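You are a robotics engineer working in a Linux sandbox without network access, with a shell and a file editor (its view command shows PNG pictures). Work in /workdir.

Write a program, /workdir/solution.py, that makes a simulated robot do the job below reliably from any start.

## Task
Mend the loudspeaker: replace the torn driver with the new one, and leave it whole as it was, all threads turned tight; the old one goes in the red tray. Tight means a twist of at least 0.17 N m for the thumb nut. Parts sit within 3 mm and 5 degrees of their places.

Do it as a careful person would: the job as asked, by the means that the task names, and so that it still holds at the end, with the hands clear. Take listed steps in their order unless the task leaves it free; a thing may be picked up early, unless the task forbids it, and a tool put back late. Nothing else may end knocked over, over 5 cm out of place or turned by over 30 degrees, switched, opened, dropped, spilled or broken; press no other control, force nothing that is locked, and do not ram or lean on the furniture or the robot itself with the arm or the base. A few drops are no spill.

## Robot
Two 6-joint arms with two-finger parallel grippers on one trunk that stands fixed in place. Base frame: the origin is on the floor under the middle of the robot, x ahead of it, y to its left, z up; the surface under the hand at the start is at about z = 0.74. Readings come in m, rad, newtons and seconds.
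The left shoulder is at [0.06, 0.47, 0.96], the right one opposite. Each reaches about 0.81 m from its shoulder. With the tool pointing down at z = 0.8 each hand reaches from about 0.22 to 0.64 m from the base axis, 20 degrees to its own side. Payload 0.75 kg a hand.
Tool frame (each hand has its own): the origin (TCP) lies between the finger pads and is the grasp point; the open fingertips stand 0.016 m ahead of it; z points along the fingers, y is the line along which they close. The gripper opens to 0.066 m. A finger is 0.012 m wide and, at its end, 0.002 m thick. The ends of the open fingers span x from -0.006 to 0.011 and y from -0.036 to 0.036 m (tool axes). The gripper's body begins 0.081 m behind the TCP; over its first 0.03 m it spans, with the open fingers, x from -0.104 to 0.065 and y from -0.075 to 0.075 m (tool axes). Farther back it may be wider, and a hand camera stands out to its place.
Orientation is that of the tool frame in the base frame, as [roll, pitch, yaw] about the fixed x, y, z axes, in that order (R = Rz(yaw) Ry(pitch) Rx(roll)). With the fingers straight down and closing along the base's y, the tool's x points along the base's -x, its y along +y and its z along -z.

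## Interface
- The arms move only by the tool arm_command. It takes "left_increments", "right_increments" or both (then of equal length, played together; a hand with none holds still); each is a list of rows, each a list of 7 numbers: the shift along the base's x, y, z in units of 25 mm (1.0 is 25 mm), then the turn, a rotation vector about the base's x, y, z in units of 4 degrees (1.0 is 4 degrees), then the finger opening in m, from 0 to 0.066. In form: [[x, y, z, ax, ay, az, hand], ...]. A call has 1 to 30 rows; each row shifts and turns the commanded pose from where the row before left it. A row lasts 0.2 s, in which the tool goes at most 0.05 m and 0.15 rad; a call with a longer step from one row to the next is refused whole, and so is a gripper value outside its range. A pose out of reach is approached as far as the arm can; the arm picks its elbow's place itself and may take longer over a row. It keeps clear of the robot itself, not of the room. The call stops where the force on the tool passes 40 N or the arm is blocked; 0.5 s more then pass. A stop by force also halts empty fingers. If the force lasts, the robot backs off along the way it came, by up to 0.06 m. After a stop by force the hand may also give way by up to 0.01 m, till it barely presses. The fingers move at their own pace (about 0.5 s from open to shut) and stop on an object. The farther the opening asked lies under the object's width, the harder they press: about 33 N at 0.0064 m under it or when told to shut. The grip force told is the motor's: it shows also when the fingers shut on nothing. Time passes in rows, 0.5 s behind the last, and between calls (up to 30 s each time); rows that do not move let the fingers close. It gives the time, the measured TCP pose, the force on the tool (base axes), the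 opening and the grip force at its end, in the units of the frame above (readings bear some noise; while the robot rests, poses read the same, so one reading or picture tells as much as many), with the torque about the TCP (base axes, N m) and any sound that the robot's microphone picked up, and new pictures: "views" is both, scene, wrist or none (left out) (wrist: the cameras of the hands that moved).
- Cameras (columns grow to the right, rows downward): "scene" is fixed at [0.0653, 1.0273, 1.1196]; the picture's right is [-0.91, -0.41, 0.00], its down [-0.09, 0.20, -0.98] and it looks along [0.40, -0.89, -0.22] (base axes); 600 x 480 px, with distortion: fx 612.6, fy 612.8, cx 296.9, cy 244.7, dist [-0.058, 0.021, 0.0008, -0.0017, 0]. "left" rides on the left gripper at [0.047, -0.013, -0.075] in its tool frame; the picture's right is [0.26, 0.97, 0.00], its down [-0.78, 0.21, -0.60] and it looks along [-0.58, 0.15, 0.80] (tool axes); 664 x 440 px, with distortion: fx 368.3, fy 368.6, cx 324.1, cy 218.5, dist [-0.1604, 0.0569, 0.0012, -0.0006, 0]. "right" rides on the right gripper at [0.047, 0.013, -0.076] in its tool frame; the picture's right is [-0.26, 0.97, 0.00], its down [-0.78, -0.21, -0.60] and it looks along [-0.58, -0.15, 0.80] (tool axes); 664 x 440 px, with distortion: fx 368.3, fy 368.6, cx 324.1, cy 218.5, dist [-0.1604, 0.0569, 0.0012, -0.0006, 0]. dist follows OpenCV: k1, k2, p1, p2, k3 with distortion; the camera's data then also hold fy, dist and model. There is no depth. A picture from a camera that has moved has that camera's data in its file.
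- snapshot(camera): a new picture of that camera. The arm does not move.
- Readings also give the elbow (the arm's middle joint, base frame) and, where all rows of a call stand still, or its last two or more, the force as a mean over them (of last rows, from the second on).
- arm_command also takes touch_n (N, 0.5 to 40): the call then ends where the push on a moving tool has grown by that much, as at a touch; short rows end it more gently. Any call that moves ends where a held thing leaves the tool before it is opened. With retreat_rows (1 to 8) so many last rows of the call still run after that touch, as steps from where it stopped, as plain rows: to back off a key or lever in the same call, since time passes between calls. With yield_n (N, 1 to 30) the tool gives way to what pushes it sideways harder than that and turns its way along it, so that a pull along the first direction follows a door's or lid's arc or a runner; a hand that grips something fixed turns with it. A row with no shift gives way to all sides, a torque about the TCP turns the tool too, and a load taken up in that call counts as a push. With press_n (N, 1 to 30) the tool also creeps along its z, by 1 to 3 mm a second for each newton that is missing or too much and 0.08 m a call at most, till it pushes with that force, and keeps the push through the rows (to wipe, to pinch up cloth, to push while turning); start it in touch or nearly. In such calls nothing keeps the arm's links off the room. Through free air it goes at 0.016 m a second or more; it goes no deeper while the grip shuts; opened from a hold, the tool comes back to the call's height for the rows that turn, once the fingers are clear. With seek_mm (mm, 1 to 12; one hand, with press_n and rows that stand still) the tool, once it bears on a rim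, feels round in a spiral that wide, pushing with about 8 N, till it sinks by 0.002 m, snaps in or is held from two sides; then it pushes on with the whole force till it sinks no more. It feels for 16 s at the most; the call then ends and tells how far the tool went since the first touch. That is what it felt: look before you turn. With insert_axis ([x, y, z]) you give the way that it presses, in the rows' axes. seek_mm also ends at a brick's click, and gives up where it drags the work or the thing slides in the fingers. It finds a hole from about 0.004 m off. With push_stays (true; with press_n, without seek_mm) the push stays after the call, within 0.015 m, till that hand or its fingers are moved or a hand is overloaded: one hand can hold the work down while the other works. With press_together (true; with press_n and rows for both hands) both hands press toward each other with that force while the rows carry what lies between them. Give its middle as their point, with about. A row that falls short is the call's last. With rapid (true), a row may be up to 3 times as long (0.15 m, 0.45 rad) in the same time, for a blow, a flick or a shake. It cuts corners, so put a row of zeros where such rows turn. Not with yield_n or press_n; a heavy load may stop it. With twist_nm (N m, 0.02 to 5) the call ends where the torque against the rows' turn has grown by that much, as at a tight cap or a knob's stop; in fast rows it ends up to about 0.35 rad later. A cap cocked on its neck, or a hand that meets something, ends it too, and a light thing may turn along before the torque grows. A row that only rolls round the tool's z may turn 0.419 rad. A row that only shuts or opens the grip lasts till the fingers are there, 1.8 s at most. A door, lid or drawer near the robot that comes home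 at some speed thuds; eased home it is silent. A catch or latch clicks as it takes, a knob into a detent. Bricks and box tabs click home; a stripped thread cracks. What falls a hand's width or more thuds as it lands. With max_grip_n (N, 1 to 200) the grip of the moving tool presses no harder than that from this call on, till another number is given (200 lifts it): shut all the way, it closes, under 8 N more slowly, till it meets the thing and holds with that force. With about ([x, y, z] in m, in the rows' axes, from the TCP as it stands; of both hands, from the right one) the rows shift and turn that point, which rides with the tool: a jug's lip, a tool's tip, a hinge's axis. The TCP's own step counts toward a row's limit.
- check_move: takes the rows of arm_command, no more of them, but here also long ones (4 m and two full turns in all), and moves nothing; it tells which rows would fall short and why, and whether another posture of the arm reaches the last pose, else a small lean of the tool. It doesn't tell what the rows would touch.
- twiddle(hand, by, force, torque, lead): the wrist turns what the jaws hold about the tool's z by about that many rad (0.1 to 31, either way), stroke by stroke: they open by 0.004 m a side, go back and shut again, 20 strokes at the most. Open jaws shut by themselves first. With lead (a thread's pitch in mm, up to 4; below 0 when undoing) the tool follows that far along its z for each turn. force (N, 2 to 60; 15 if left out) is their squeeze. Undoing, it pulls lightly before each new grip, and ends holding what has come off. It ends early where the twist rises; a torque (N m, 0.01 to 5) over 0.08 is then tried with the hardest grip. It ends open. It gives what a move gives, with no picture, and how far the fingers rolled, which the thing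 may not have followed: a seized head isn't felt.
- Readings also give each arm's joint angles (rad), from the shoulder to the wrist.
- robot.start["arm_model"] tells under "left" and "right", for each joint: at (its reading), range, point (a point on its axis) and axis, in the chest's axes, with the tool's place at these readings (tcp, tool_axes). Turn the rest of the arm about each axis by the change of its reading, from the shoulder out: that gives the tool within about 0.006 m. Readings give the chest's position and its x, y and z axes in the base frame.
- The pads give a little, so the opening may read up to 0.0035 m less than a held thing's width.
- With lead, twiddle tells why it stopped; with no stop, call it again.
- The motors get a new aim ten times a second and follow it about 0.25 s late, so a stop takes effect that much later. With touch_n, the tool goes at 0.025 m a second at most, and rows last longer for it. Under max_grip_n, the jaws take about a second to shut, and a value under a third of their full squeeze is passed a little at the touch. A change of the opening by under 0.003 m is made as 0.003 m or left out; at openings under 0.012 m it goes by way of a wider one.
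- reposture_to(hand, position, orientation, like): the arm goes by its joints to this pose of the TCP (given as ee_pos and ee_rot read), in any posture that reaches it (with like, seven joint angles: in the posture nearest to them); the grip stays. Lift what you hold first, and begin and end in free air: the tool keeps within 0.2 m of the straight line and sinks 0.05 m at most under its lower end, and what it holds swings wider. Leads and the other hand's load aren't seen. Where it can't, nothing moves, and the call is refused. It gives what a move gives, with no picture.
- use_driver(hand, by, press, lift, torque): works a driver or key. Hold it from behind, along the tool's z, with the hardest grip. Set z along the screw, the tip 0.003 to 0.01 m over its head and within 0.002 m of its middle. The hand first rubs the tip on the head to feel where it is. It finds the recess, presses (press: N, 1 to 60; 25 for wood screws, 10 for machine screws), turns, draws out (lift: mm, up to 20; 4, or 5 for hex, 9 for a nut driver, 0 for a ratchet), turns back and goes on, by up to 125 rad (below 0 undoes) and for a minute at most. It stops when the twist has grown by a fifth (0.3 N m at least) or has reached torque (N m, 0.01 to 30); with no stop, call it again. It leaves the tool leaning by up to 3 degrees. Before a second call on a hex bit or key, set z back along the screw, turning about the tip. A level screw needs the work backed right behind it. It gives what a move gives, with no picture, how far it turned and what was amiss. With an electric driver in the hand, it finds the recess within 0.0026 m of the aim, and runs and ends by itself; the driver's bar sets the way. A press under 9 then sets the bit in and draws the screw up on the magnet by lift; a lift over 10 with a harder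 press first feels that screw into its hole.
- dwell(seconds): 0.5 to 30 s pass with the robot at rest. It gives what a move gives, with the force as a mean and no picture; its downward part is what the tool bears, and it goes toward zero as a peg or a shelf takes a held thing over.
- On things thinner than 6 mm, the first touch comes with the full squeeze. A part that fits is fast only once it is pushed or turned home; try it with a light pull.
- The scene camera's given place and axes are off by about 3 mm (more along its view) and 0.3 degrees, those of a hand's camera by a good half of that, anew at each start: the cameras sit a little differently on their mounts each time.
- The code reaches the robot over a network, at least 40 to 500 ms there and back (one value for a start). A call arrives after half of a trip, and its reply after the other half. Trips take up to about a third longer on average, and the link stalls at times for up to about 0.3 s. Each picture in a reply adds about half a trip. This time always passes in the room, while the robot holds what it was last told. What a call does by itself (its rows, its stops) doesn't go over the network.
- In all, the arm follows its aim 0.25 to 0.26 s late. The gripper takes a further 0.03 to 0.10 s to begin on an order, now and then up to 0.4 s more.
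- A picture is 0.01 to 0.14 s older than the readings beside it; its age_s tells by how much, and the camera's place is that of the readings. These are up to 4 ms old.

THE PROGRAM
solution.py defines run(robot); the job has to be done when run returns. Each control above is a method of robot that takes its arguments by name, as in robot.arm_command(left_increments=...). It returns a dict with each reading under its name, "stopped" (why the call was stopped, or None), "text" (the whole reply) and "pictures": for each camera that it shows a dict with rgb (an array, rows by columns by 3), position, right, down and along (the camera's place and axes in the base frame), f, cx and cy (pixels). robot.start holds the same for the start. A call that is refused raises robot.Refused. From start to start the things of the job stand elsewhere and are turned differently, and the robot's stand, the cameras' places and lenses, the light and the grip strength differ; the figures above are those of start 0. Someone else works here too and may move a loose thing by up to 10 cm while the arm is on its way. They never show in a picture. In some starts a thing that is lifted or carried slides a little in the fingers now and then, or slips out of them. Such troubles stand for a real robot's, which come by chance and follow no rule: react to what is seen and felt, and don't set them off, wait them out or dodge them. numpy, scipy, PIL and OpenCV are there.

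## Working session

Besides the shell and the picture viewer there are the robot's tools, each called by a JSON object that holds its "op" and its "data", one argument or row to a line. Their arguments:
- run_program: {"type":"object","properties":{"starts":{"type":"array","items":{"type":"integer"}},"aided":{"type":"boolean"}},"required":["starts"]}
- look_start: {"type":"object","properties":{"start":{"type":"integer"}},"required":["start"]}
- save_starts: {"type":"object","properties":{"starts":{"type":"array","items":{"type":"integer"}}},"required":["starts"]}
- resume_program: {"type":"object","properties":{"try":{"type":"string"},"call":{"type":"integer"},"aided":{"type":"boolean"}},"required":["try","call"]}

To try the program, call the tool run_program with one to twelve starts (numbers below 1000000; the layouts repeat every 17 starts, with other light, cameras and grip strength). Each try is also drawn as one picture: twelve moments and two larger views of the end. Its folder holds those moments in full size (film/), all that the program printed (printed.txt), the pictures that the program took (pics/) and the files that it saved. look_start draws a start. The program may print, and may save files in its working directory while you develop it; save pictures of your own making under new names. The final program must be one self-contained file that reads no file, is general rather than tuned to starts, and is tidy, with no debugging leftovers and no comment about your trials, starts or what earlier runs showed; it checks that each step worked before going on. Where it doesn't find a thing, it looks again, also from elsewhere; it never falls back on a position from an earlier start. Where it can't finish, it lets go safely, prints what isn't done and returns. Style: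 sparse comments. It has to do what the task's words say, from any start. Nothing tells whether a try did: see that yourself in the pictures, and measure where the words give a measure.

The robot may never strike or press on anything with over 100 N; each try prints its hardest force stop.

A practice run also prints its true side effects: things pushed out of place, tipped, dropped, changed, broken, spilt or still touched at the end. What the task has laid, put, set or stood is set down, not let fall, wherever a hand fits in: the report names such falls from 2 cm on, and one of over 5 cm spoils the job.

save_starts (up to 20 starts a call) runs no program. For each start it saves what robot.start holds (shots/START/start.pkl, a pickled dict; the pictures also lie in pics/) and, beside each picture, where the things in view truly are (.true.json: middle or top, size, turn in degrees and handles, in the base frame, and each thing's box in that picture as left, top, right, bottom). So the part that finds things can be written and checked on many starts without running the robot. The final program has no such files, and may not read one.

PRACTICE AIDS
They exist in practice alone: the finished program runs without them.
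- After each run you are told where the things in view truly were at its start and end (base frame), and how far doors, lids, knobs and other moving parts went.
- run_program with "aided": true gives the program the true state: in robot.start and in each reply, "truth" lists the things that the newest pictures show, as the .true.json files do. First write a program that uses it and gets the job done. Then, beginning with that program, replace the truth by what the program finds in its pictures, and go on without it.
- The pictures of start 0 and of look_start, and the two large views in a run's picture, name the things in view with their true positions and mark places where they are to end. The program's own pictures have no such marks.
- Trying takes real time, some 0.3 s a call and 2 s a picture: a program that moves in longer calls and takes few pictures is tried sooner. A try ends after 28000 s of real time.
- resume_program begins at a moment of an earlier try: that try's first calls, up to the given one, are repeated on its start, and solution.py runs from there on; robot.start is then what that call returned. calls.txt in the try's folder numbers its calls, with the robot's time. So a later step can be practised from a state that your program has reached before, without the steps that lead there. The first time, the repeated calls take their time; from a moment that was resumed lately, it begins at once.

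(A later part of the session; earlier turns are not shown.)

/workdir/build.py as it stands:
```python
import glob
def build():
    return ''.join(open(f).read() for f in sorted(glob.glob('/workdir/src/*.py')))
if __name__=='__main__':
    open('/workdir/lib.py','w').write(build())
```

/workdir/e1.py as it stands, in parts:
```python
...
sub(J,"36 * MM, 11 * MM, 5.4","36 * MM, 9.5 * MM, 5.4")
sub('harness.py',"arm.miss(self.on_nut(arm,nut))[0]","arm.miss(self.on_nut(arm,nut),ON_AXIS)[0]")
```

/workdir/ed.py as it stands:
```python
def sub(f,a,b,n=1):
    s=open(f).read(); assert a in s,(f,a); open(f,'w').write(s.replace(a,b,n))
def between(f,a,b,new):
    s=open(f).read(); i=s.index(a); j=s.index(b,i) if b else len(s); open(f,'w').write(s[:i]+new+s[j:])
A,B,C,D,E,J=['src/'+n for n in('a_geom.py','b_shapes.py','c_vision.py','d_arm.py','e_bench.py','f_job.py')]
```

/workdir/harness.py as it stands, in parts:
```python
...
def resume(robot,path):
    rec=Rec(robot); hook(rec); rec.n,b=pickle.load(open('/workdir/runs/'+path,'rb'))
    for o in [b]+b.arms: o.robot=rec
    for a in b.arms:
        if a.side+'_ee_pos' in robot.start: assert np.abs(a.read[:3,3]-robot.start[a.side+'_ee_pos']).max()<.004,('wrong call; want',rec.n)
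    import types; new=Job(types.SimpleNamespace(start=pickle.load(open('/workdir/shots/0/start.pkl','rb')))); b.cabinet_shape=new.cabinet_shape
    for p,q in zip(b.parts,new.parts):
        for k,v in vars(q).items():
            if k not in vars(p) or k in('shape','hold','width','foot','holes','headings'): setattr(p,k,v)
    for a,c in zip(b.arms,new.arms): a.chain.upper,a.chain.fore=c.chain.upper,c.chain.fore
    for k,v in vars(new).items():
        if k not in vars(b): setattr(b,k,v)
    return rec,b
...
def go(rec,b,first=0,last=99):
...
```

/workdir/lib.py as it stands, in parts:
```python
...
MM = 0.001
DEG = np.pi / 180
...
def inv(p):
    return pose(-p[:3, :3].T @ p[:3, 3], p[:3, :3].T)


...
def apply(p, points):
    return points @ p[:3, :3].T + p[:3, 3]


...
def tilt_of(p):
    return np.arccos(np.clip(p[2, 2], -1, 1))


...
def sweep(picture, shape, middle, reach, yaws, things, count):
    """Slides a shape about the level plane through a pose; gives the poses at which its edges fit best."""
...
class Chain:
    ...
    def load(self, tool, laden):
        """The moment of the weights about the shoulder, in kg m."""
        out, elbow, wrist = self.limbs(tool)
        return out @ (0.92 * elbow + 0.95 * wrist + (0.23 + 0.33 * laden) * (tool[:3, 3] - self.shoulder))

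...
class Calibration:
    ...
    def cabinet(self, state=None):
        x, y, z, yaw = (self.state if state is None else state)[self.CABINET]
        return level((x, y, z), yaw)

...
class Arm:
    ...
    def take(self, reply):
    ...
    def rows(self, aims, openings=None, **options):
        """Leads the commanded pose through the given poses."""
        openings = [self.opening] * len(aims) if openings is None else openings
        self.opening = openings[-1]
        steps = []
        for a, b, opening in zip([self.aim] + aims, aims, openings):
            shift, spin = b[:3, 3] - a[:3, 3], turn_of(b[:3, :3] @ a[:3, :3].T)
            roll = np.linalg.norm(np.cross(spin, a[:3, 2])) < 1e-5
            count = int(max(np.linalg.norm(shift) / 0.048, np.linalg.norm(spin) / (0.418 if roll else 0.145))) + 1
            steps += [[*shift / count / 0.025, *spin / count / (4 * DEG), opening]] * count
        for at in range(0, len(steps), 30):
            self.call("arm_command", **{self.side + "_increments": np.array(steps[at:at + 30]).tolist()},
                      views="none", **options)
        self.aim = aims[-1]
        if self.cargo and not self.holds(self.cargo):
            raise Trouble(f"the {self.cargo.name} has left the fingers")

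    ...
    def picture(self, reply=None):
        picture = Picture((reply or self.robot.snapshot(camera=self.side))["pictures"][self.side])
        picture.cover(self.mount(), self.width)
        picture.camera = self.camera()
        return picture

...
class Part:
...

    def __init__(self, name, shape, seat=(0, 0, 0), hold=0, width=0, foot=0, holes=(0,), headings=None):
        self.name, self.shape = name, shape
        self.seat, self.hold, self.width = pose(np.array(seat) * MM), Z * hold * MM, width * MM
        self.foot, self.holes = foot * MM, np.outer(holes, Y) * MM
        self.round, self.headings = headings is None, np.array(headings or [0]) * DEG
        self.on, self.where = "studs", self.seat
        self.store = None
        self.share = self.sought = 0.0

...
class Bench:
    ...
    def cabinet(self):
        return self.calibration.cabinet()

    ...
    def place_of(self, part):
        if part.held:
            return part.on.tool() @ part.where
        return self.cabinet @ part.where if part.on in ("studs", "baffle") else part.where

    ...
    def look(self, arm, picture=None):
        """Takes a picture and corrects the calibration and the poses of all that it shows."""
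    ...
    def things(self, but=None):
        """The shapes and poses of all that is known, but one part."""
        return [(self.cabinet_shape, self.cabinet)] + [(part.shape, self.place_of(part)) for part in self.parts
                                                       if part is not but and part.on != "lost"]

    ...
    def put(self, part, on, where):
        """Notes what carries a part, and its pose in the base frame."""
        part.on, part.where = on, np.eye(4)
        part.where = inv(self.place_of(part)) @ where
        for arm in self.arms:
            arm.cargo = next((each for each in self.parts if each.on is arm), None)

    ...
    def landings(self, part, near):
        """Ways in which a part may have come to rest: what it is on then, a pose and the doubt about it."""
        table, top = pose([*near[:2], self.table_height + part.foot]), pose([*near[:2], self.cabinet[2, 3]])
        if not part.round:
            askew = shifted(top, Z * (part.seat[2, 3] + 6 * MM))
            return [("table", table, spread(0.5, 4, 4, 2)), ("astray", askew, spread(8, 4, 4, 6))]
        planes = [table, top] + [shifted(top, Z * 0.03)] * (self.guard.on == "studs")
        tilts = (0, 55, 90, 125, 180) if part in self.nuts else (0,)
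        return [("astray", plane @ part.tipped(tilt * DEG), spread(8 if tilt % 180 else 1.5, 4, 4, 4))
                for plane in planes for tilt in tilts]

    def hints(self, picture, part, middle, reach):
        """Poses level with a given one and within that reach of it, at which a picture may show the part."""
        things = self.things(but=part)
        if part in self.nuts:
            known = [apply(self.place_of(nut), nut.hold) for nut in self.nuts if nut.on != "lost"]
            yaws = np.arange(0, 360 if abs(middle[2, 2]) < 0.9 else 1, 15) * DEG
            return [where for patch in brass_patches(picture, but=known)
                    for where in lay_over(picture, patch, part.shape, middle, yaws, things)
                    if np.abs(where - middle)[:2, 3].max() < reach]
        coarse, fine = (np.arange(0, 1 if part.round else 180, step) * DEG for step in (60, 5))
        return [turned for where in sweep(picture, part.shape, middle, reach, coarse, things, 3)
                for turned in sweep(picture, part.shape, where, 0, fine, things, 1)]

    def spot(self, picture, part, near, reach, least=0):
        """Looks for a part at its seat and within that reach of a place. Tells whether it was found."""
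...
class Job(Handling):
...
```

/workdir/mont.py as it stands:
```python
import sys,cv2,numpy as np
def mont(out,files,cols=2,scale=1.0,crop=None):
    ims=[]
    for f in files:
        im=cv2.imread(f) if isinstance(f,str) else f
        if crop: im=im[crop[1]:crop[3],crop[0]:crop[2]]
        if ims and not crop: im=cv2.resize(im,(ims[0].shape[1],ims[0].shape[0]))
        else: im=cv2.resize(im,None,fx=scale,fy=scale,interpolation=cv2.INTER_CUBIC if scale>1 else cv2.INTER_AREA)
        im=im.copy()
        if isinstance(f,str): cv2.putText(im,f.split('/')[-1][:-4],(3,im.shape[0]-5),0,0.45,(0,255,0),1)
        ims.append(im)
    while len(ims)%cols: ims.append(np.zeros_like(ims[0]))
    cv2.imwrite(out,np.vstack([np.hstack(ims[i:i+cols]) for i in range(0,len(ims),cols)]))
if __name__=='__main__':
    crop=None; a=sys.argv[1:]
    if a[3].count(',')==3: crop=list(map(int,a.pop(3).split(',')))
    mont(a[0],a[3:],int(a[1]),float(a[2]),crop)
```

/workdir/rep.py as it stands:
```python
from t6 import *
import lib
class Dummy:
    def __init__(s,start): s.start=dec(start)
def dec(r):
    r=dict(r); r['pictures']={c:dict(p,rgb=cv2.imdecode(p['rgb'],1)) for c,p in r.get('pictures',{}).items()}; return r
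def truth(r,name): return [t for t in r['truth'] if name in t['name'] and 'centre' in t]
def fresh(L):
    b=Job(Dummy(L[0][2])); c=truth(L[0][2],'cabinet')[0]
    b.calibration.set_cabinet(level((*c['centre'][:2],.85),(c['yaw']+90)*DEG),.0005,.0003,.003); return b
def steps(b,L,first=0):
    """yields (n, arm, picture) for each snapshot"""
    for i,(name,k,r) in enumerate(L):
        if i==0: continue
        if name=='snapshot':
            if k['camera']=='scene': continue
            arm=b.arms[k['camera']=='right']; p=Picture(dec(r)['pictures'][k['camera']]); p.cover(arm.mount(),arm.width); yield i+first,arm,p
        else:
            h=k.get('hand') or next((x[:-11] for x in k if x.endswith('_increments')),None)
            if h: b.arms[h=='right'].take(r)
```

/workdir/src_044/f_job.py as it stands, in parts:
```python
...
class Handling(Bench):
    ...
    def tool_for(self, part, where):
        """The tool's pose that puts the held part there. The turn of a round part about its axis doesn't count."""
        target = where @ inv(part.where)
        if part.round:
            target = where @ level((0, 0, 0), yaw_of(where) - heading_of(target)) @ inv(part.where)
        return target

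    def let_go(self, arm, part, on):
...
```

```bash
cd /workdir && sed -n 180,403p src/c_vision.py
```

```text
def brass_patches(picture, but):
    """An image of ones and zeros for each patch of brass in a picture, save those about the given places."""
    hues = np.log(cv2.GaussianBlur(picture.soft, (0, 0), 1.0)) @ np.array([[0, -1], [1, 2], [-1, -1]])
    brass = ((hues - np.median(hues, axis=(0, 1)) > 0.2).all(2) & (picture.covered == 0)).astype(np.uint8)
    for place in but:
        seen = apply(inv(picture.camera), place)
        if seen[2] > 0.03:
            u, v = picture.project(seen[None])[0]
            cv2.circle(brass, (int(u), int(v)), int(17 * MM * picture.focal[0] / seen[2]), 0, -1)
    count, labels = cv2.connectedComponents(cv2.dilate(brass, np.ones((9, 9), np.uint8)))
    sizes = np.bincount(labels[brass > 0], minlength=count)
    return [np.float32(brass * (labels == label)) for label in np.argsort(-sizes)[:12] if sizes[label] > 60]


def lay_over(picture, patch, shape, middle, yaws, things):
    """Lays a shape over a patch, in the level plane through a pose; gives the poses at which it covers it best."""
    eye, centre = picture.camera[:3, 3], np.argwhere(patch).mean(0)[::-1]
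    pivot = apply(middle, Z * shape.edges(Z)[:, 2].mean())

    def on_plane(pixels):
        rays = picture.rays(pixels) @ picture.camera[:3, :3].T
        return eye + rays * (pivot[2] - eye[2]) / np.minimum(rays[:, 2:], -0.1)

    def behind(solid, where, share):
        return solid.hides(apply(inv(where), eye), apply(inv(where), eye + (points - eye) * share)).reshape(41, 41)

    far = np.linalg.norm(on_plane(centre) - eye)
    pixels = centre + np.mgrid[-20:21, -20:21].transpose(1, 2, 0) * 0.06 * shape.size / far * picture.focal[0]
    points = on_plane(pixels)
    hidden = picture.sample(picture.covered, pixels) + sum(behind(*t, 1 - 0.4 * shape.size / far) for t in things)
    inside = picture.sample(patch, pixels)
    signs = np.float32(inside - 0.5 * (1 - inside) * (hidden == 0))
    found = []
    for yaw in yaws:
        where = level(on_plane(centre)[0], yaw) @ shifted(middle, -pivot)
        scores = cv2.filter2D(signs, -1, np.float32(behind(shape, where, 2)))[12:-12, 12:-12]
        place = points.reshape(41, 41, 3)[12:-12, 12:-12].reshape(-1, 3)[scores.argmax()]
        found.append((scores.max(), level(place, yaw) @ shifted(middle, -pivot)))
    found.sort(key=lambda f: -f[0])
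    return [where for score, where in found[:10] if score >= min(0.8 * found[0][0], found[0][0])]


def redness(picture, height, things):
    """A map with 1 where the picture shows red, -1 where it shows something else, 0 where it is dark or unseen."""
    colours, shown = picture.unrolled(np.log(picture.soft), height)
    for shape, where in things:
        back = inv(where)
        shown[shown] = ~shape.hides(apply(back, picture.camera[:3, 3]), apply(back, MAP[shown] + Z * height))
    return np.float32(shown * np.where(colours @ [1, -2, 1] > 0.3, 1, -1 * (colours.max(2) > np.log(120))))


def match_rectangle(signs, size):
    """For each yaw and cell of a map of signs, how well a rectangle of that size fits there."""
    yaws = np.arange(0, 180, 6) * DEG
    grid = np.mgrid[-34:35, -34:35, 0:1].transpose(1, 2, 3, 0)[:, :, 0] * CELL
    scores = []
    for yaw in yaws:
        beyond = (np.abs(grid @ turn(Z * yaw))[..., :2] - np.array(size) / 2).max(2)
        stencil = np.where(beyond < 0, 1.0, -1.0 * (beyond < 0.025)) / (beyond < 0).sum()
        scores.append(cv2.filter2D(signs, -1, stencil, borderType=cv2.BORDER_CONSTANT))
    return yaws, np.array(scores)


def free_room(pictures, height, row):
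    """A map of the distance to anything but bare table. Most of the cells that row marks are table."""
    bare = np.zeros(MAP.shape[:2], np.uint8)
    for picture in pictures:
        smooth = cv2.GaussianBlur(np.log(picture.soft), (0, 0), 1.8)
        slope = np.hypot(*(cv2.Sobel(smooth, cv2.CV_32F, i, 1 - i, scale=1 / 8) for i in (1, 0))).max(2)
        values, shown = picture.unrolled(np.dstack([smooth, cv2.dilate(slope, np.ones((3, 3), np.uint8))]), height)
        plain = shown & (values[..., 3] < 0.035)
        if (plain & row).sum() > 50:
            off = values[..., :3] - np.median(values[plain & row, :3], axis=0)
            bare |= plain & (np.abs(off.mean(2)) < 0.22) & (np.ptp(off, axis=2) < 0.14)
    return cv2.distanceTransform(cv2.medianBlur(bare, 3), cv2.DIST_L2, 5) * CELL


class Fit:
    """Poses of cameras and things, fitted together to the edges in pictures and to what was known before."""

    EDGE_SIGMA = 1.5

    def __init__(self):
        self.poses, self.shapes, self.links, self.views = {}, {}, [], []
        self.covariance = None
        self.support = {}

    def add(self, name, where, covariance=None, shape=None, on=None):
        self.poses[name] = where if on is None else self.poses[on] @ where
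        if shape is not None:
            self.shapes[name] = shape
        if covariance is not None:
            self.link(on, name, where, covariance)

    def link(self, on, name, where, covariance):
        self.links.append((on, name, inv(where), np.linalg.inv(covariance)))

    def view(self, picture, camera, names):
        self.views.append((picture, camera, list(names)))

    def between(self, a, b):
        return inv(self.poses[a]) @ self.poses[b]

    def columns(self, name):
        at = 6 * list(self.poses).index(name)
        return slice(at, at + 6)

    def relative_slopes(self, a, b):
        slopes = np.zeros((6, 6 * len(self.poses)))
        slopes[:, self.columns(b)] = np.eye(6)
        if a is not None:
            slopes[:, self.columns(a)] = -adjoint(self.between(b, a))
        return slopes

    def doubt(self, a, b):
        slopes = self.relative_slopes(a, b)
        return slopes @ self.covariance @ slopes.T

    def outlines(self, spacing=3.0):
        found = []
        for picture, camera, names in self.views:
            placed = {name: (shape, self.between(camera, name)) for name, shape in self.shapes.items()}
            for name in names:
                outline = Outline(picture, *placed[name], [v for k, v in placed.items() if k != name], spacing)
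                if len(outline.points) > 2:
                    found.append((camera, name, outline))
        return found

    def priors(self):
        size = 6 * len(self.poses)
        matrix, vector, cost = np.eye(size) * 1e-3, np.zeros(size), 0.0
        for on, name, back, information in self.links:
            miss = six_of(back @ (self.poses[name] if on is None else self.between(on, name)))
            slopes = self.relative_slopes(on, name)
            matrix += slopes.T @ information @ slopes
            vector -= slopes.T @ information @ miss
            cost += miss @ information @ miss
        return matrix, vector, cost

    def step(self, change):
        self.poses = {name: p @ nudge(change[self.columns(name)]) for name, p in self.poses.items()}

    def refine(self, widths=(3.0, 1.5, 1.0)):
        """Returns the total agreement of the edges, less the strain on the links."""
        outlines = []
        for width in widths:
            outlines = self.outlines()
            for _, _, outline in outlines:
                outline.search(np.ceil(2.5 * width + 1))
            for _ in range(4):
                matrix, vector, _ = self.priors()
                for camera, name, outline in outlines:
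                    in_camera = self.between(camera, name)
                    miss, agree = outline.misses(in_camera, width)
                    weights = agree * outline.weights / (self.EDGE_SIGMA * max(width, 1)) ** 2
                    own = np.einsum("ni,nij->nj", outline.normals, outline.slopes(in_camera))
                    slopes = self.relative_slopes(camera, name)
                    matrix += slopes.T @ (own.T * weights) @ own @ slopes
                    vector += slopes.T @ (own.T @ (weights * miss))
                self.covariance = np.linalg.inv(matrix)
                self.step(self.covariance @ vector)
        self.support = {name: np.zeros(2) for name in self.shapes}
        for camera, name, outline in outlines:
            agree = outline.misses(self.between(camera, name), widths[-1])[1]
            self.support[name] += [agree @ outline.weights, outline.weights.sum()]
        return sum(s[0] for s in self.support.values()) - self.priors()[2]

    def share(self, name):
        found, sought = self.support[name]
        return found / max(sought, 1e-9)

    def guesses(self, count, rng):
        """Tries many poses that the links allow against blurred edge maps; returns the most promising."""
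        matrix, vector, _ = self.priors()
        root = np.linalg.cholesky(np.linalg.inv(matrix))
        self.step(np.linalg.solve(matrix, vector))
        outlines = self.outlines(spacing=8.0)
        if not outlines:
            return [np.zeros(len(root))]
        moves = [o.slopes(self.between(c, n)) @ self.relative_slopes(c, n) @ root for c, n, o in outlines]
        stacked = np.concatenate(moves).reshape(-1, len(root))
        power, ways = np.linalg.eigh(stacked.T @ stacked / len(stacked) * 2)
        ways, reach = ways[:, power > 0.3], np.sqrt(power[power > 0.3])
        if not len(reach) or reach.max() < 2.5:
            return [np.zeros(len(root))]
        moves = [(m @ ways).astype(np.float32) for m in moves]

        def scores(tries, blur):
            total = -0.25 * (tries ** 2).sum(1)
            for (_, _, outline), move in zip(outlines, moves):
                picture = outline.picture
                at = (outline.pixels[:, :, None] + 0.5).astype(np.float32) + move @ tries.T.astype(np.float32)
                u = at[:, 0].clip(0, picture.width - 1).astype(int)
                v = at[:, 1].clip(0, picture.height - 1).astype(int)
                total += outline.weights @ picture.edge_map(blur)[outline.layers[:, None], v, u]
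            return total

        def distinct(tries, values, most, apart):
            chosen = []
            for t in tries[np.argsort(-values)[:400]]:
                if len(chosen) < most and all(np.linalg.norm((t - c) * reach) > apart for c in chosen):
                    chosen.append(t)
            return np.array(chosen)

        tries = np.vstack([np.zeros(len(reach)), rng.normal(size=(2500, len(reach))) * 1.2])
        seeds = distinct(tries, scores(tries, 8), 10, 7)
        for blur, stride in (8, 4), (8, 2.5), (4, 2), (4, 1.3), (2, 1), (2, 0.6):
            tries = seeds[:, None] + rng.normal(size=(len(seeds), 90, len(reach))) * np.minimum(stride / reach, 0.6)
            tries[:, 0] = seeds
            values = scores(tries.reshape(-1, len(reach)), blur).reshape(len(seeds), -1)
            seeds = tries[np.arange(len(seeds)), values.argmax(1)]
        return [root @ ways @ t for t in distinct(seeds, values.max(1), count, 2.5)]

    def solve(self, count=3):
        results = []
        changes = self.guesses(count, np.random.default_rng(0))
        start = self.poses
        for change in changes:
            self.poses = start
            self.step(change)
            results.append((self.refine(), self.poses, self.covariance, self.support))
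        score, self.poses, self.covariance, self.support = max(results, key=lambda r: r[0])
        return score
```

```bash
cd /workdir && grep -H "DROP.*sleeve" runs/*/log.txt | cut -c6-150 | head -30; cat v/sol_all.py; ls v/*.py; grep -h "inject" -r runs/*/solution.py | sort | uniq -c
```

```text
044_start47/log.txt:DROP right sleeve from baffle at 66 call 339 | spacer sleeve [-72.  24.  11.] tilt 0
044_start47/log.txt:DROP right sleeve from baffle at 66 call 339 | spacer sleeve [-72. -34.  11.] tilt 0
044_start47/log.txt:DROP left sleeve from baffle at 29 call 391 | spacer sleeve [-71.  24.  11.] tilt 0
044_start47/log.txt:DROP left sleeve from baffle at 29 call 391 | spacer sleeve [ -2. -70.  15.] tilt 0
044_start48/log.txt:DROP left sleeve from studs at 91 call 208 | spacer sleeve [-67.  27.   7.] tilt 90
044_start48/log.txt:DROP left sleeve from studs at 91 call 208 | spacer sleeve [ -2. -70.  15.] tilt 0
044_start49/log.txt:DROP right sleeve from studs at 48 call 250 | spacer sleeve [-75.  30.  11.] tilt 0
044_start49/log.txt:DROP right sleeve from studs at 48 call 250 | spacer sleeve [ -3. -66.  15.] tilt 0
044_start49/log.txt:DROP right sleeve from baffle at 66 call 392 | spacer sleeve [-75.  28.  11.] tilt 0
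044_start49/log.txt:DROP right sleeve from baffle at 66 call 392 | spacer sleeve [-68. -10.   9.] tilt 81
044_start50/log.txt:DROP left sleeve from studs at 61 call 195 | spacer sleeve [46. 72.  8.] tilt 90
044_start50/log.txt:DROP left sleeve from studs at 61 call 195 | spacer sleeve [ -1. -63.  16.] tilt 0
044_start52/log.txt:DROP right sleeve from studs at 41 call 253 | spacer sleeve [-69.  29.  12.] tilt 0
044_start52/log.txt:DROP right sleeve from studs at 41 call 253 | spacer sleeve [  1. -65.  16.] tilt 0
044_start53/log.txt:DROP left sleeve from studs at 23 call 161 | spacer sleeve [ 1. 64. 15.] tilt 0
044_start53/log.txt:DROP left sleeve from studs at 23 call 161 | spacer sleeve [ -2. -70.  15.] tilt 0
044_start53/log.txt:DROP right sleeve from studs at 61 call 204 | spacer sleeve [-70.  28.  11.] tilt 0
044_start53/log.txt:DROP right sleeve from studs at 61 call 204 | spacer sleeve [ -0. -70.  15.] tilt 0
044_start53/log.txt:DROP left sleeve from baffle at 18 call 376 | spacer sleeve [-71.  27.  12.] tilt 0
044_start53/log.txt:DROP left sleeve from baffle at 18 call 376 | spacer sleeve [ -2. -70.  16.] tilt 0
044_start54/log.txt:DROP right sleeve from studs at 36 call 249 | spacer sleeve [-71.  33.  11.] tilt 0
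044_start54/log.txt:DROP right sleeve from studs at 36 call 249 | spacer sleeve [ -0. -60.  15.] tilt 0
044_start55/log.txt:DROP right sleeve from studs at 49 call 186 | spacer sleeve [-72.  31.  10.] tilt 0
044_start55/log.txt:DROP right sleeve from studs at 49 call 186 | spacer sleeve [ -1. -63.  14.] tilt 0
044_start55/log.txt:DROP right sleeve from baffle at 31 call 283 | spacer sleeve [-72.  31.  12.] tilt 0
044_start55/log.txt:DROP right sleeve from baffle at 31 call 283 | spacer sleeve [-73. -26.  12.] tilt 0
044_start55/log.txt:DROP left sleeve from baffle at 50 call 326 | spacer sleeve [-73.  33.  11.] tilt 0
044_start55/log.txt:DROP left sleeve from baffle at 50 call 326 | spacer sleeve [ -1. -64.  15.] tilt 0
044_start57/log.txt:DROP left sleeve from studs at 94 call 182 | spacer sleeve [-38.  42.  10.] tilt 74
044_start57/log.txt:DROP left sleeve from studs at 94 call 182 | spacer sleeve [ -5. -72.  15.] tilt 0
import sys; sys.path.insert(0,'/workdir')
from harness import *
def run(robot): go(*begin(robot))
v/e1.py
v/e2.py
v/e3.py
v/e4.py
v/e5.py
v/e6.py
v/final_039.py
v/final_054.py
v/final_056.py
v/sol_all.py
v/sol_cone.py
v/sol_drop.py
v/sol_nuts.py
v/sol_rec.py
v/sol_seq.py
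v/sol_survey.py
     12     inject(rec,b,lambda part,on: 0.35 if part in b.nuts and on=='studs' else 0.6)
```

```bash
cd /workdir && cat v/sol_rec.py v/sol_drop.py; ls runs/044_start{48,49,50,57}/ck_drop*; for s in 48 49 50 57; do grep -n "=====\|DROP\|CHECKPOINT drop" runs/044_start$s/log.txt | grep -B2 -A1 "sleeve.*tilt [789]" | cut -c1-120; done
```

```text
import sys; sys.path.insert(0,'/workdir')
from harness import *
def run(robot):
    lib.ATTEMPTS=3
    rec,b=resume_any(robot,'04[3-9]_start*/ck_drop*.pkl')
    part=next(p for p in b.parts if p.held); b.put(part,'lost',b.place_of(part))
    idx=[i for i,s in enumerate(b.steps()) if s[2] is part]
    first=idx[-1] if b.torn.on=='table' else idx[0]
    lib.Job.stand_clear=lambda s: None
    go(rec,b,first,first)
import sys; sys.path.insert(0,'/workdir')
from harness import *
def run(robot):
    lib.ATTEMPTS=3
    rec,b=begin(robot)
    inject(rec,b,lambda part,on: 0.35 if part in b.nuts and on=='studs' else 0.6)
    go(rec,b)
runs/044_start48/ck_drop168.pkl
runs/044_start48/ck_drop208.pkl
runs/044_start48/ck_drop94.pkl
runs/044_start49/ck_drop129.pkl
runs/044_start49/ck_drop156.pkl
runs/044_start49/ck_drop250.pkl
runs/044_start49/ck_drop288.pkl
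runs/044_start49/ck_drop333.pkl
runs/044_start49/ck_drop392.pkl
runs/044_start50/ck_drop156.pkl
runs/044_start50/ck_drop195.pkl
runs/044_start57/ck_drop182.pkl
300:=== CHECKPOINT drop168 at call 168, wall 941 {'reposture_to': 27, 'arm_command': 733, 'snapshot': 136, 'dwell': 6}
352:===== 3 take_off_sleeve left sleeve
377:DROP left sleeve from studs at 91 call 208 | spacer sleeve [-67.  27.   7.] tilt 90
378:DROP left sleeve from studs at 91 call 208 | spacer sleeve [ -2. -70.  15.] tilt 0
749:===== 8 put_on right sleeve
772:DROP right sleeve from baffle at 66 call 392 | spacer sleeve [-75.  28.  11.] tilt 0
773:DROP right sleeve from baffle at 66 call 392 | spacer sleeve [-68. -10.   9.] tilt 81
774:=== CHECKPOINT drop392 at call 392, wall 1624 {'reposture_to': 48, 'arm_command': 1245, 'snapshot': 249, 'dwell': 17
281:=== CHECKPOINT drop156 at call 156, wall 882 {'reposture_to': 15, 'arm_command': 683, 'snapshot': 141, 'dwell': 3}
334:===== 3 take_off_sleeve left sleeve
359:DROP left sleeve from studs at 61 call 195 | spacer sleeve [46. 72.  8.] tilt 90
360:DROP left sleeve from studs at 61 call 195 | spacer sleeve [ -1. -63.  16.] tilt 0
248:===== 2 take_off_guard guard
295:===== 3 take_off_sleeve left sleeve
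323:DROP left sleeve from studs at 94 call 182 | spacer sleeve [-38.  42.  10.] tilt 74
324:DROP left sleeve from studs at 94 call 182 | spacer sleeve [ -5. -72.  15.] tilt 0
```

```bash
cd /workdir && for p in "48 208" "49 392" "50 195" "57 182"; do set -- $p; echo == $1; grep -A40 "CHECKPOINT drop$2" runs/044_start$1/log.txt | grep "look\|seek\|PRINT\|RECOVER\|TRUTH" | cut -c1-150 | head -12; done; cat rr.py replay.py | head -60
```

```text
== 48
PRINT Trying again, as a practice drop
  look #210 l 2.8s cab 0.72/389 jump [-0.05 -0.08 -0.03 |   0.46  -0.13   0.21] ln:0.50/116 rs:0.67/17 td:0.75/524
  look #214 r 1.9s cab 0.72/434 jump [-0.14 -0.05 -0.02 |   0.33  -0.36  -0.34] ln:0.65/79 rn:0.73/60 rs:0.75/80 td:0.76/648
    seek #214 left sleeve 0.11 [ 0.15  0.13 -8.17 | 483.67  28.71 856.18] moved [ 0.14  0.14 -0.00 |   1.57  -1.13   2.06]
    seek #214 left sleeve 0.42 [-0.09  0.08 -8.16 | 449.75  38.16 849.32] moved [-0.09  0.08  0.01 |   1.74   0.37  -0.80]
    seek #214 left sleeve 0.18 [ 0.03 -0.02 -8.17 | 407.48 -90.52 849.33] moved [ 0.03 -0.02  0.00 |  -2.51   0.65  -0.79]
  look #216 r 1.8s cab 0.71/507 jump [ 0.05 -0.15 -0.04 |   0.76   0.74   0.22] ln:0.67/67 rn:0.72/106 rs:0.76/62 td:0.79/422 nd:0.78/39
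    seek #216 left sleeve 0.18 [-0.07 -0.11 -8.23 | 483.29  30.16 857.46] moved [-0.06 -0.11 -0.00 |   0.92   0.02   3.33]
    seek #216 left sleeve 0.17 [ 0.01  0.02  0.00 | 426.98 106.43 740.54] moved [ 0.01  0.02  0.00 |   3.55  -0.05   0.41]
    seek #216 left sleeve 0.43 [-0.06  0.09 -8.22 | 449.14  38.40 849.25] moved [-0.07  0.09  0.00 |   0.32   0.16  -0.88]
    seek #216 left sleeve 0.28 [ 0.01 -0.00 -8.23 | 468.14 -102.96 850.12] moved [ 0.01 -0.00  0.00 |  -0.08  -1.37  -0.01]
    seek #216 left sleeve 0.25 [-0.00  0.01 -8.23 | 401.46 -93.56 850.07] moved [-0.00  0.01  0.00 |  -1.27  -0.88  -0.06]
== 49
PRINT Trying again, as a practice drop
  look #394 r 1.7s cab 0.68/331 jump [-0.04 -0.01 -0.08 |   0.10  -0.26   0.17] ln:0.77/55 ls:0.78/93 nd:0.74/610
  look #397 r 1.7s cab 0.64/393 jump [-0.01 -0.06 -0.14 |  -0.01   0.06  -0.08] rn:0.52/128 nd:0.77/656
    seek #397 right sleeve 0.09 [ 0.14 -0.13 -1.80 | 463.10 -18.48 851.05] moved [ 0.14 -0.13  0.00 |  -0.53  -0.75  -2.62]
    seek #397 right sleeve 0.31 [-0.02  0.01 -1.81 | 409.36 -21.11 847.30] moved [-0.02  0.01 -0.00 |  -0.43  -0.41  -2.37]
    seek #397 right sleeve 0.38 [-0.01 -0.04 -1.80 | 394.21  38.78 850.03] moved [-0.00 -0.04  0.00 |  -0.19   1.14   0.36]
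  look #399 r 1.6s cab 0.67/435 jump [-0.07  0.01 -0.08 |   0.17  -0.23  -0.43] ln:0.77/25 rn:0.61/98 nd:0.76/628
    seek #399 right sleeve 0.20 [ 0.31  0.11 -1.81 | 465.88 -21.44 854.03] moved [ 0.31  0.11  0.00 |   2.34  -3.58   0.36]
    seek #399 right sleeve 0.06 [-0.01 -0.00 -0.00 | 568.37 -41.29 739.58] moved [-0.01 -0.00 -0.00 |  -0.84   1.71  -0.09]
    seek #399 right sleeve 0.29 [ 0.02 -0.06 -1.81 | 408.19 -21.66 850.26] moved [ 0.03 -0.05 -0.00 |   1.26   1.15   0.59]
  look #401 r 1.7s cab 0.71/360 jump [-0.22 -0.12 -0.04 |   0.32  -1.02  -0.75] ln:0.77/47 rn:0.63/72 ls:0.81/50 nd:0.73/486
    seek #401 right sleeve 0.18 [ 0.19  0.04 -1.79 | 464.31 -19.57 853.18] moved [ 0.19  0.04  0.00 |   0.61  -1.71  -0.40]
== 50
PRINT Trying again, as a practice drop
  look #197 l 2.3s cab 0.69/129 jump [-0.14 -0.04 -0.01 |   0.33  -0.82   0.27] rs:0.42/29 td:0.67/544
  look #200 l 1.9s cab 0.65/262 jump [-0.07 -0.02 -0.18 |  -0.13   0.35   0.51] td:0.65/612
    seek #200 left sleeve 0.16 [-0.47 -0.20  0.37 | 464.20 163.19 851.80] moved [-0.47 -0.20  0.00 |   0.19   3.12  -1.44]
    seek #200 left sleeve 0.14 [-0.00 -0.01 -0.00 | 524.94 327.90 739.13] moved [-0.00 -0.01 -0.00 |  -0.19  -0.45  -0.10]
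    seek #200 left sleeve 0.20 [ 0.02  0.02  0.00 | 622.29 327.40 739.80] moved [ 0.02  0.02  0.00 |   1.13   2.91   0.56]
    seek #200 left sleeve 0.21 [-0.03  0.03  0.37 | 524.77 172.02 849.54] moved [-0.03  0.03 -0.00 |  -1.35  -0.32   0.30]
    seek #200 left sleeve 0.23 [ 0.00  0.02  0.37 | 463.77 165.05 848.92] moved [ 0.00  0.02 -0.00 |   4.14   1.26  -0.32]
  look #202 l 2.0s cab 0.67/419 jump [-0.02  0.04 -0.06 |  -0.07   0.03   0.13] ln:0.67/112 rn:0.60/113 td:0.71/415
    seek #202 left sleeve 0.06 [-0.12  0.03  0.34 | 464.28 161.02 852.58] moved [-0.12  0.03  0.00 |   0.24   0.91  -0.68]
    seek #202 left sleeve 0.02 [ 0.00 -0.00  0.00 | 533.45 314.42 739.05] moved [ 0.00 -0.00  0.00 |  -0.97  -0.77  -0.21]
    seek #202 left sleeve 0.20 [-0.00 -0.01  0.35 | 409.49 157.36 848.61] moved [-0.00 -0.01  0.00 |  -1.22   0.26  -0.65]
== 57
PRINT Trying again, as a practice drop
  look #184 l 2.1s cab 0.73/406 jump [-0.04 -0.12  0.06 |   0.35  -0.10   0.25] ln:0.64/123 rs:0.73/24 td:0.70/538
  look #188 r 1.7s cab 0.69/464 jump [ 0.01 -0.13  0.05 |   0.54   0.82   0.03] ln:0.64/83 rn:0.66/104 rs:0.73/77 td:0.70/613
    seek #188 left sleeve 0.11 [ 0.10 -0.03 -6.09 | 483.01  31.43 856.24] moved [ 0.11 -0.03  0.00 |   1.79  -1.15   2.38]
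    seek #188 left sleeve 0.31 [-0.00  0.01 -0.00 | 500.90 163.24 739.88] moved [-0.00  0.01 -0.00 |   0.91  -0.93   0.02]
    seek #188 left sleeve 0.26 [ 0.01 -0.03 -6.09 | 431.32  33.47 849.59] moved [ 0.02 -0.03  0.00 |   3.18  -1.17  -0.28]
    seek #188 left sleeve 0.16 [ 0.06  0.07 -6.09 | 416.53 -97.03 849.07] moved [ 0.06  0.07 -0.01 |  -0.30  -1.01  -0.79]
  look #190 r 1.8s cab 0.69/484 jump [ 0.03 -0.05  0.04 |   0.17   0.71  -0.13] ln:0.66/71 rn:0.66/99 rs:0.70/50 td:0.70/398
    seek #190 left sleeve 0.15 [-0.11 -0.05 -6.13 | 481.29  32.89 854.31] moved [-0.11 -0.06  0.00 |  -0.04   0.03   0.43]
    seek #190 left sleeve 0.22 [ 0.01  0.02  0.00 | 278.59  -1.28 739.67] moved [ 0.01  0.02  0.00 |  -0.16  -2.64  -0.20]
    seek #190 left sleeve 0.30 [-0.10  0.04 -6.13 | 425.93  37.61 850.48] moved [-0.10  0.03 -0.00 |   0.54   2.35   0.61]
    seek #190 left sleeve 0.27 [ 0.04  0.02 -6.13 | 406.52 -93.70 849.50] moved [ 0.04  0.02  0.00 |  -4.44  -0.24  -0.37]
import pickle,numpy as np
np.set_printoptions(precision=1,suppress=True,linewidth=150)
def load(run):
    h=open(f'/workdir/runs/{run}/rec.pkl','rb'); recs=[]
    while True:
        try: recs.append(pickle.load(h))
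        except Exception: return recs
# replays a recorded run through the present code; collects the looks
import sys,os; sys.path.insert(0,'/workdir')
from rep import load,dec
class Replay:
    class Refused(Exception): pass
    def __init__(s,f): s.L=load(f); s.start=dec(s.L[0][2]); s.i=0
    def __getattr__(s,name):
        def call(**k):
            s.i+=1
            if s.i>=len(s.L): raise EOFError
            assert s.L[s.i][0]==name,(s.i,name,s.L[s.i][0]); return dec(s.L[s.i][2])
        return call
```

```bash
cd /workdir && python3 mont.py v/m.png 2 0.7 runs/044_start48/ov/0214.jpg runs/044_start49/ov/0397.jpg runs/044_start50/ov/0202.jpg runs/044_start57/ov/0188.jpg
```

```text
(no output)
```

View /workdir/v/m.png

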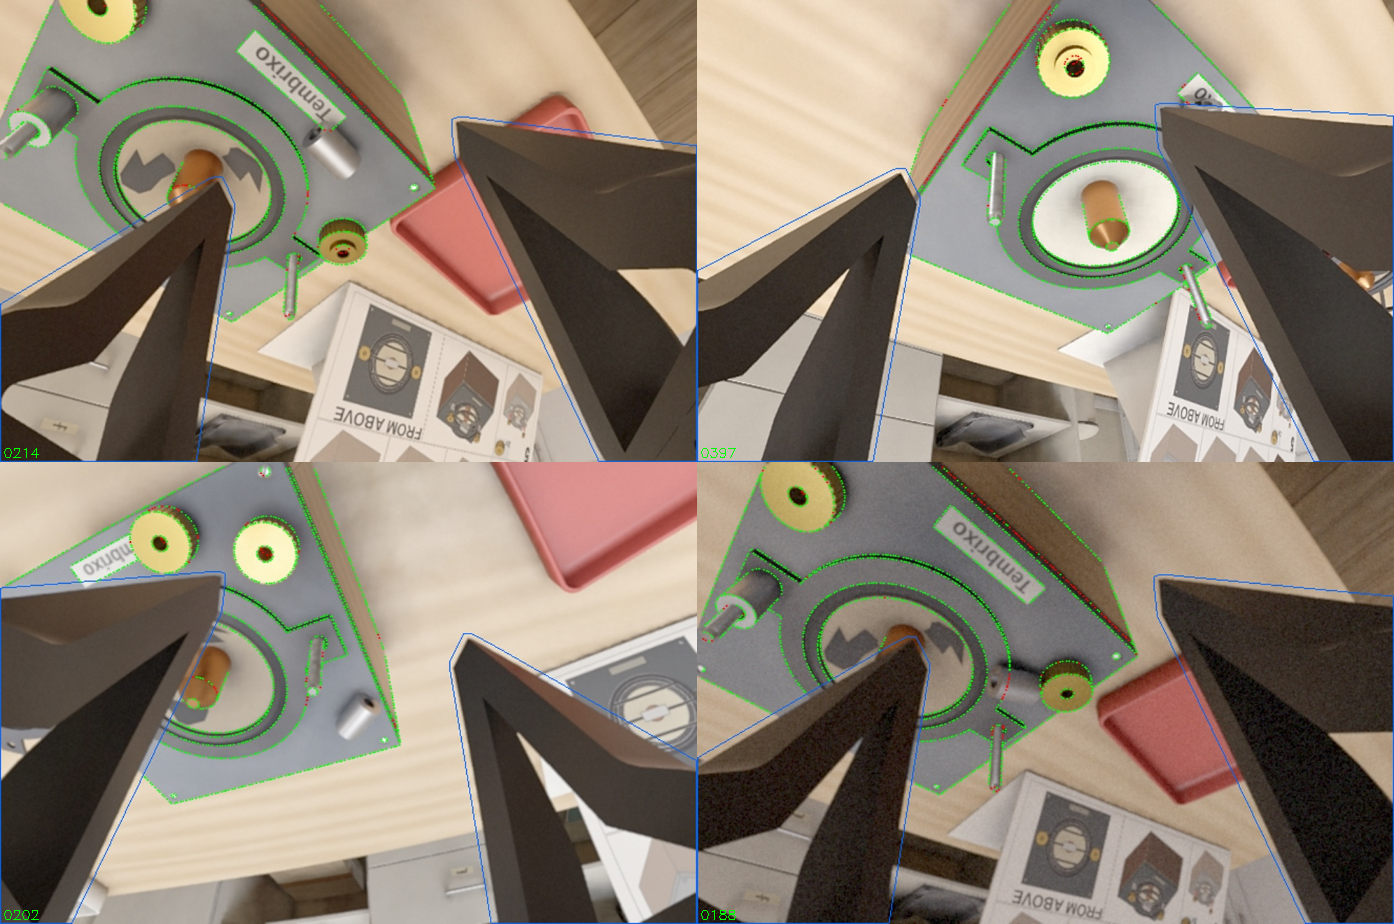

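```bash
cd /workdir && cat > e4.py <<'E'
from ed import *
sub(E,'if part in self.nuts else (0,)','if part in self.nuts else (0, 90)')
sub(E,'''        things = self.things(but=part)
        if part in self.nuts:
            known = [apply(self.place_of(nut), nut.hold) for nut in self.nuts if nut.on != "lost"]
            yaws = np.arange(0, 360 if abs(middle[2, 2]) < 0.9 else 1, 15) * DEG
''','''        things = self.things(but=part)
        yaws = np.arange(0, 360 if abs(middle[2, 2]) < 0.9 else 1, 15) * DEG
        if part in self.nuts:
            known = [apply(self.place_of(nut), nut.hold) for nut in self.nuts if nut.on != "lost"]
''')
sub(E,'''        coarse, fine = (np.arange(0, 1 if part.round else 180, step) * DEG for step in (60, 5))
''','''        if part.round:
            return sweep(picture, part.shape, middle, reach, yaws[:12], things, 4)
        coarse, fine = (np.arange(0, 180, step) * DEG for step in (60, 5))
''')
sub('harness.py','''    for a,c in zip(b.arms,new.arms): a.chain.upper,a.chain.fore=c.chain.upper,c.chain.fore
''','''    for a,c in zip(b.arms,new.arms): a.chain.upper,a.chain.fore=c.chain.upper,c.chain.fore; a.cargo=next((p for p in b.parts if p.on is a),None)
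    b.surveyed=True
''')
E
python3 e4.py && python3 build.py && cat rep.py | head -20 && cat > t67.py <<'E'
import sys,pickle,time,types; sys.path.insert(0,'/workdir')
from lib import *
import lib
from rep import load,dec
from multiprocessing import Pool
def one(a):
    run,call,most=a; out=[]
    n,b=pickle.load(open(f'runs/{run}/ck_drop{call}.pkl','rb')); L=load(f'runs/{run}/rec.pkl')
    new=Job(types.SimpleNamespace(start=pickle.load(open('/workdir/shots/0/start.pkl','rb')))); b.cabinet_shape=new.cabinet_shape
    for p,q in zip(b.parts,new.parts):
        for k,v in vars(q).items():
            if k not in vars(p) or k in('shape','hold','width','foot','holes','headings'): setattr(p,k,v)
    for k,v in vars(new).items():
        if k not in vars(b): setattr(b,k,v)
    part=next(p for p in b.parts if p.held); b.put(part,'lost',b.place_of(part)); near=np.r_[part.where[:2,3],b.cabinet[2,3]]; w=part.where
    old=b.seek; got=[]
    def seek(*x):
        r=old(*x); got.append(r); return r
    b.seek=seek; cnt=0
    for i in range(n+1,len(L)):
        name,k,r=L[i]; r=dec(r)
        if name!='snapshot':
            for arm in b.arms:
                if arm.side+'_ee_pos' in r and (k.get('hand')==arm.side or arm.side+'_increments' in k): arm.take(r)
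        elif k['camera']!='scene':
            arm=b.arms[k['camera']=='right']; b.put(part,'lost',w); p=b.look(arm,arm.picture(r)); got.clear(); t=time.time()
            ok=b.spot(p,part,near,0.2)
            out.append(f'{run} #{i} {ok} {time.time()-t:.0f}s '+' | '.join('%.2f %.0f %s t%.0f'%(s,e,(apply(inv(b.cabinet)@x,part.hold)/MM).round().astype(int),tilt_of(x)/DEG) for s,e,x in sorted(got,key=lambda g:-g[1])[:4]))
            cnt+=1
            if cnt>=most: break
    return '\n'.join(out)
if __name__=='__main__':
    for o in Pool(4).map(one,[('044_start48',208,6),('044_start49',392,6),('044_start50',195,6),('044_start57',182,6)]): print(o)
E
nproc; time OMP_NUM_THREADS=1 python3 t67.py
```

```text
from t6 import *
import lib
class Dummy:
    def __init__(s,start): s.start=dec(start)
def dec(r):
    r=dict(r); r['pictures']={c:dict(p,rgb=cv2.imdecode(p['rgb'],1)) for c,p in r.get('pictures',{}).items()}; return r
def truth(r,name): return [t for t in r['truth'] if name in t['name'] and 'centre' in t]
def fresh(L):
    b=Job(Dummy(L[0][2])); c=truth(L[0][2],'cabinet')[0]
    b.calibration.set_cabinet(level((*c['centre'][:2],.85),(c['yaw']+90)*DEG),.0005,.0003,.003); return b
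def steps(b,L,first=0):
    """yields (n, arm, picture) for each snapshot"""
    for i,(name,k,r) in enumerate(L):
        if i==0: continue
        if name=='snapshot':
            if k['camera']=='scene': continue
            arm=b.arms[k['camera']=='right']; p=Picture(dec(r)['pictures'][k['camera']]); p.cover(arm.mount(),arm.width); yield i+first,arm,p
        else:
            h=k.get('hand') or next((x[:-11] for x in k if x.endswith('_increments')),None)
            if h: b.arms[h=='right'].take(r)
2
044_start48 #210 True 27s 0.46 12 [-67  30   5] t94 | 0.43 5 [ -74  -77 -101] t84 | 0.39 5 [-34  77  11] t92 | 0.36 4 [-34  75  13] t0
044_start48 #214 True 28s 0.58 25 [-81 -14  14] t86 | 0.42 6 [-34  71  11] t1 | 0.40 5 [-222  146 -104] t100 | 0.36 3 [-11  -5  13] t1
044_start48 #216 True 25s 0.49 9 [-206   29 -104] t96 | 0.46 8 [-33  71  10] t1 | 0.42 7 [-220  123 -104] t95 | 0.40 6 [-214   85 -104] t96
044_start48 #218 False 19s 0.45 7 [-39  70  11] t1 | 0.43 7 [-45 -73   7] t91 | 0.41 5 [ -38  121 -103] t90 | 0.00 0 [ 0 67 16] t0
044_start48 #220 True 16s 0.54 14 [-78 -11  10] t81 | 0.42 5 [ -58  227 -101] t82 | 0.41 5 [ -6 -10  13] t0 | 0.40 4 [  1 -65  13] t0
044_start48 #229 False 13s 0.43 10 [-23   3   8] t90 | 0.36 3 [-56   7   4] t90 | 0.25 2 [ 136  -70 -102] t90 | 0.32 1 [-6 -9 12] t0
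044_start49 #394 True 27s 0.71 31 [-71  30  11] t0 | 0.59 19 [-64  -9  10] t82 | 0.68 17 [-71  28  13] t0 | 0.39 5 [-72  56   8] t89
044_start49 #397 True 29s 0.63 20 [-67 -21   9] t88 | 0.44 7 [ -97  -12 -103] t91 | 0.45 6 [  -6  -74 -101] t84 | 0.45 6 [  80  -74 -102] t87
044_start49 #399 True 26s 0.48 6 [  78  -74 -101] t85 | 0.47 6 [-54 -71  10] t80 | 0.42 4 [-191   22 -104] t102 | 0.39 4 [-192   43 -104] t100
044_start49 #401 False 19s 0.67 22 [-70  29  12] t0 | 0.44 7 [-59 -73  11] t1 | 0.40 5 [-50 -14   7] t88 | 0.36 4 [-193  -20 -103] t90
044_start49 #403 True 12s 0.58 9 [-190  -45 -103] t100 | 0.30 2 [-188 -101 -104] t98 | 0.00 0 [  0 -67  16] t0 | 0.00 0 [ 98 -58 -98] t0
044_start49 #407 False 12s 0.36 2 [-27  41   5] t86 | 0.26 1 [23 45  7] t88 | 0.28 0 [-52  63   9] t91 | 0.00 0 [  0 -67  16] t0
044_start50 #197 False 26s 0.52 11 [  1 -64   6] t88 | 0.22 2 [ 115   75 -102] t90 | 0.00 -0 [ 102   75 -102] t90 | 0.24 -2 [222 269 -97] t0
044_start50 #200 True 29s 0.45 13 [-4 76  7] t93 | 0.38 6 [19 21  7] t90 | 0.39 5 [ 0 70  2] t96 | 0.38 5 [-54   6   7] t91
044_start50 #202 True 25s 0.55 15 [-67   6   8] t89 | 0.31 3 [ 155   63 -103] t90 | 0.36 2 [-70  30   9] t96 | 0.30 1 [-50  67   9] t90
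044_start50 #204 False 19s 0.38 3 [-4 70  8] t96 | 0.35 3 [19 77  8] t90 | 0.35 3 [-80  78   7] t90 | 0.29 3 [  5 -71  12] t0
044_start50 #208 False 11s 0.32 2 [ 166  -54 -103] t90 | 0.29 1 [  89  -95 -102] t89 | 0.30 0 [ 10 -25   4] t95 | 0.00 0 [ 0 67 16] t0
044_start50 #211 False 13s 0.40 4 [ 177  237 -103] t93 | 0.33 3 [ 234  273 -102] t88 | 0.30 1 [ 215  215 -103] t93 | 0.28 1 [158 271 -99] t0
044_start57 #184 True 24s 0.54 14 [-36  49  11] t99 | 0.19 1 [ -63 -118 -103] t90 | 0.31 1 [-16   7  13] t1 | 0.16 1 [ -56 -161 -100] t0
044_start57 #188 False 29s 0.41 5 [-16  -5  13] t0 | 0.35 2 [-79  71   6] t97 | 0.31 2 [  6 199 -98] t0 | 0.23 2 [-67 114 -98] t0
044_start57 #190 True 26s 0.47 9 [-204   31 -103] t96 | 0.45 8 [-216  126 -103] t94 | 0.40 6 [-211   88 -104] t95 | 0.34 1 [-52 -66  10] t83
044_start57 #192 True 18s 0.50 7 [ -15  -75 -103] t89 | 0.42 5 [ -79  -73 -103] t92 | 0.35 3 [-79 -68  12] t0 | 0.20 2 [ -37  119 -102] t90
044_start57 #194 True 12s 0.52 10 [-187 -123 -103] t92 | 0.47 10 [-203   17 -103] t92 | 0.39 4 [  93  -68 -103] t90 | 0.36 4 [ 13 -15   9] t91
044_start57 #197 True 13s 0.48 7 [-218  138 -103] t94 | 0.36 3 [-147  217 -101] t83 | 0.30 0 [ 5 21 14] t0 | 0.24 0 [23 40 12] t0
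real	2m11.358s
user	4m8.056s
sys	0m1.046s
```

```bash
cd /workdir && cat > solution.py <<'E'
import sys; sys.path.insert(0,'/workdir')
from harness import *
def run(robot):
    lib.ATTEMPTS=4
    rec,b=resume(robot,'057_start101/ck_5.pkl')
    lib.Job.stand_clear=lambda s: None
    go(rec,b,6,9)
E
```

```text
(no output)
```

{"op": "resume_program", "data": {
  "try": "057_start101",
  "call": 194,
  "aided": true
}}

```text
start 101: the program ran to its end; ended at 720 s after 188 calls; force stops 0; side effects: mo driver is still touched; mo driver does not stay where it was left; picture: runs/058_start101/film.png
truly, at the start (base frame, m): new driver middle [0.436, -0.113, 0.774], turned -38.0 degrees; spacer sleeve middle [0.46, 0.167, 0.865], turned -90.0 degrees; spacer sleeve middle [0.46, 0.033, 0.865], turned -90.0 degrees; speaker guard middle [0.46, 0.1, 0.885], turned -90.0 degrees; thumb nut middle [0.46, 0.167, 0.888], turned -90.0 degrees; thumb nut middle [0.46, 0.033, 0.888], turned -90.0 degrees; torn driver middle [0.46, 0.1, 0.836], turned -90.0 degrees; red tray top [0.422, 0.39, 0.745], turned -72.0 degrees; loudspeaker cabinet middle [0.46, 0.1, 0.816], turned -90.0 degrees; red tray middle [0.422, 0.39, 0.754], turned -72.0 degrees; teal t-shirt middle [0.69, -0.491, 0.767], its own corners (two of the hem, then the upper outer ends) [[0.713, -0.541, 0.748], [0.684, -0.487, 0.747], [0.752, -0.458, 0.746], [0.575, -0.534, 0.746]], the middle of its top edge [0.655, -0.445, 0.747], 22% lying open
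truly, at the end (base frame, m): new driver middle [0.425, -0.006, 0.92], turned -146.0 degrees; spacer sleeve middle [0.502, 0.165, 0.861], turned -91.0 degrees; spacer sleeve middle [0.535, 0.135, 0.861], turned -95.0 degrees; speaker guard middle [0.463, 0.621, 0.749], turned -75.0 degrees; thumb nut middle [0.416, 0.158, 0.857], turned 95.0 degrees; thumb nut middle [0.396, 0.12, 0.857], turned -167.0 degrees; torn driver middle [0.425, 0.388, 0.779], turned -74.0 degrees; red tray top [0.424, 0.389, 0.745], turned -72.0 degrees; loudspeaker cabinet middle [0.468, 0.095, 0.816], turned -87.0 degrees; red tray middle [0.424, 0.389, 0.754], turned -72.0 degrees; fittings tray middle [0.425, 0.0, 0.578], turned -90.0 degrees; valve tray middle [0.425, 0.295, 0.579], turned -90.0 degrees
truly, parts that move: beech bench leaf turns from 0 (shut) to 90 (open) degrees: -0 at the start, -0 to -0 on the way, -0 at the end
Trying again, as the new driver would not go over the studs
Trying again, as the right arm fell short: stopped in row 8 (right hand): the arm was blocked; the commanded pose is now the measured one
Trying again, as the right arm fell short: out of reach
TROUBLE in 9 put_on new driver the right arm fell short: out of reach
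```

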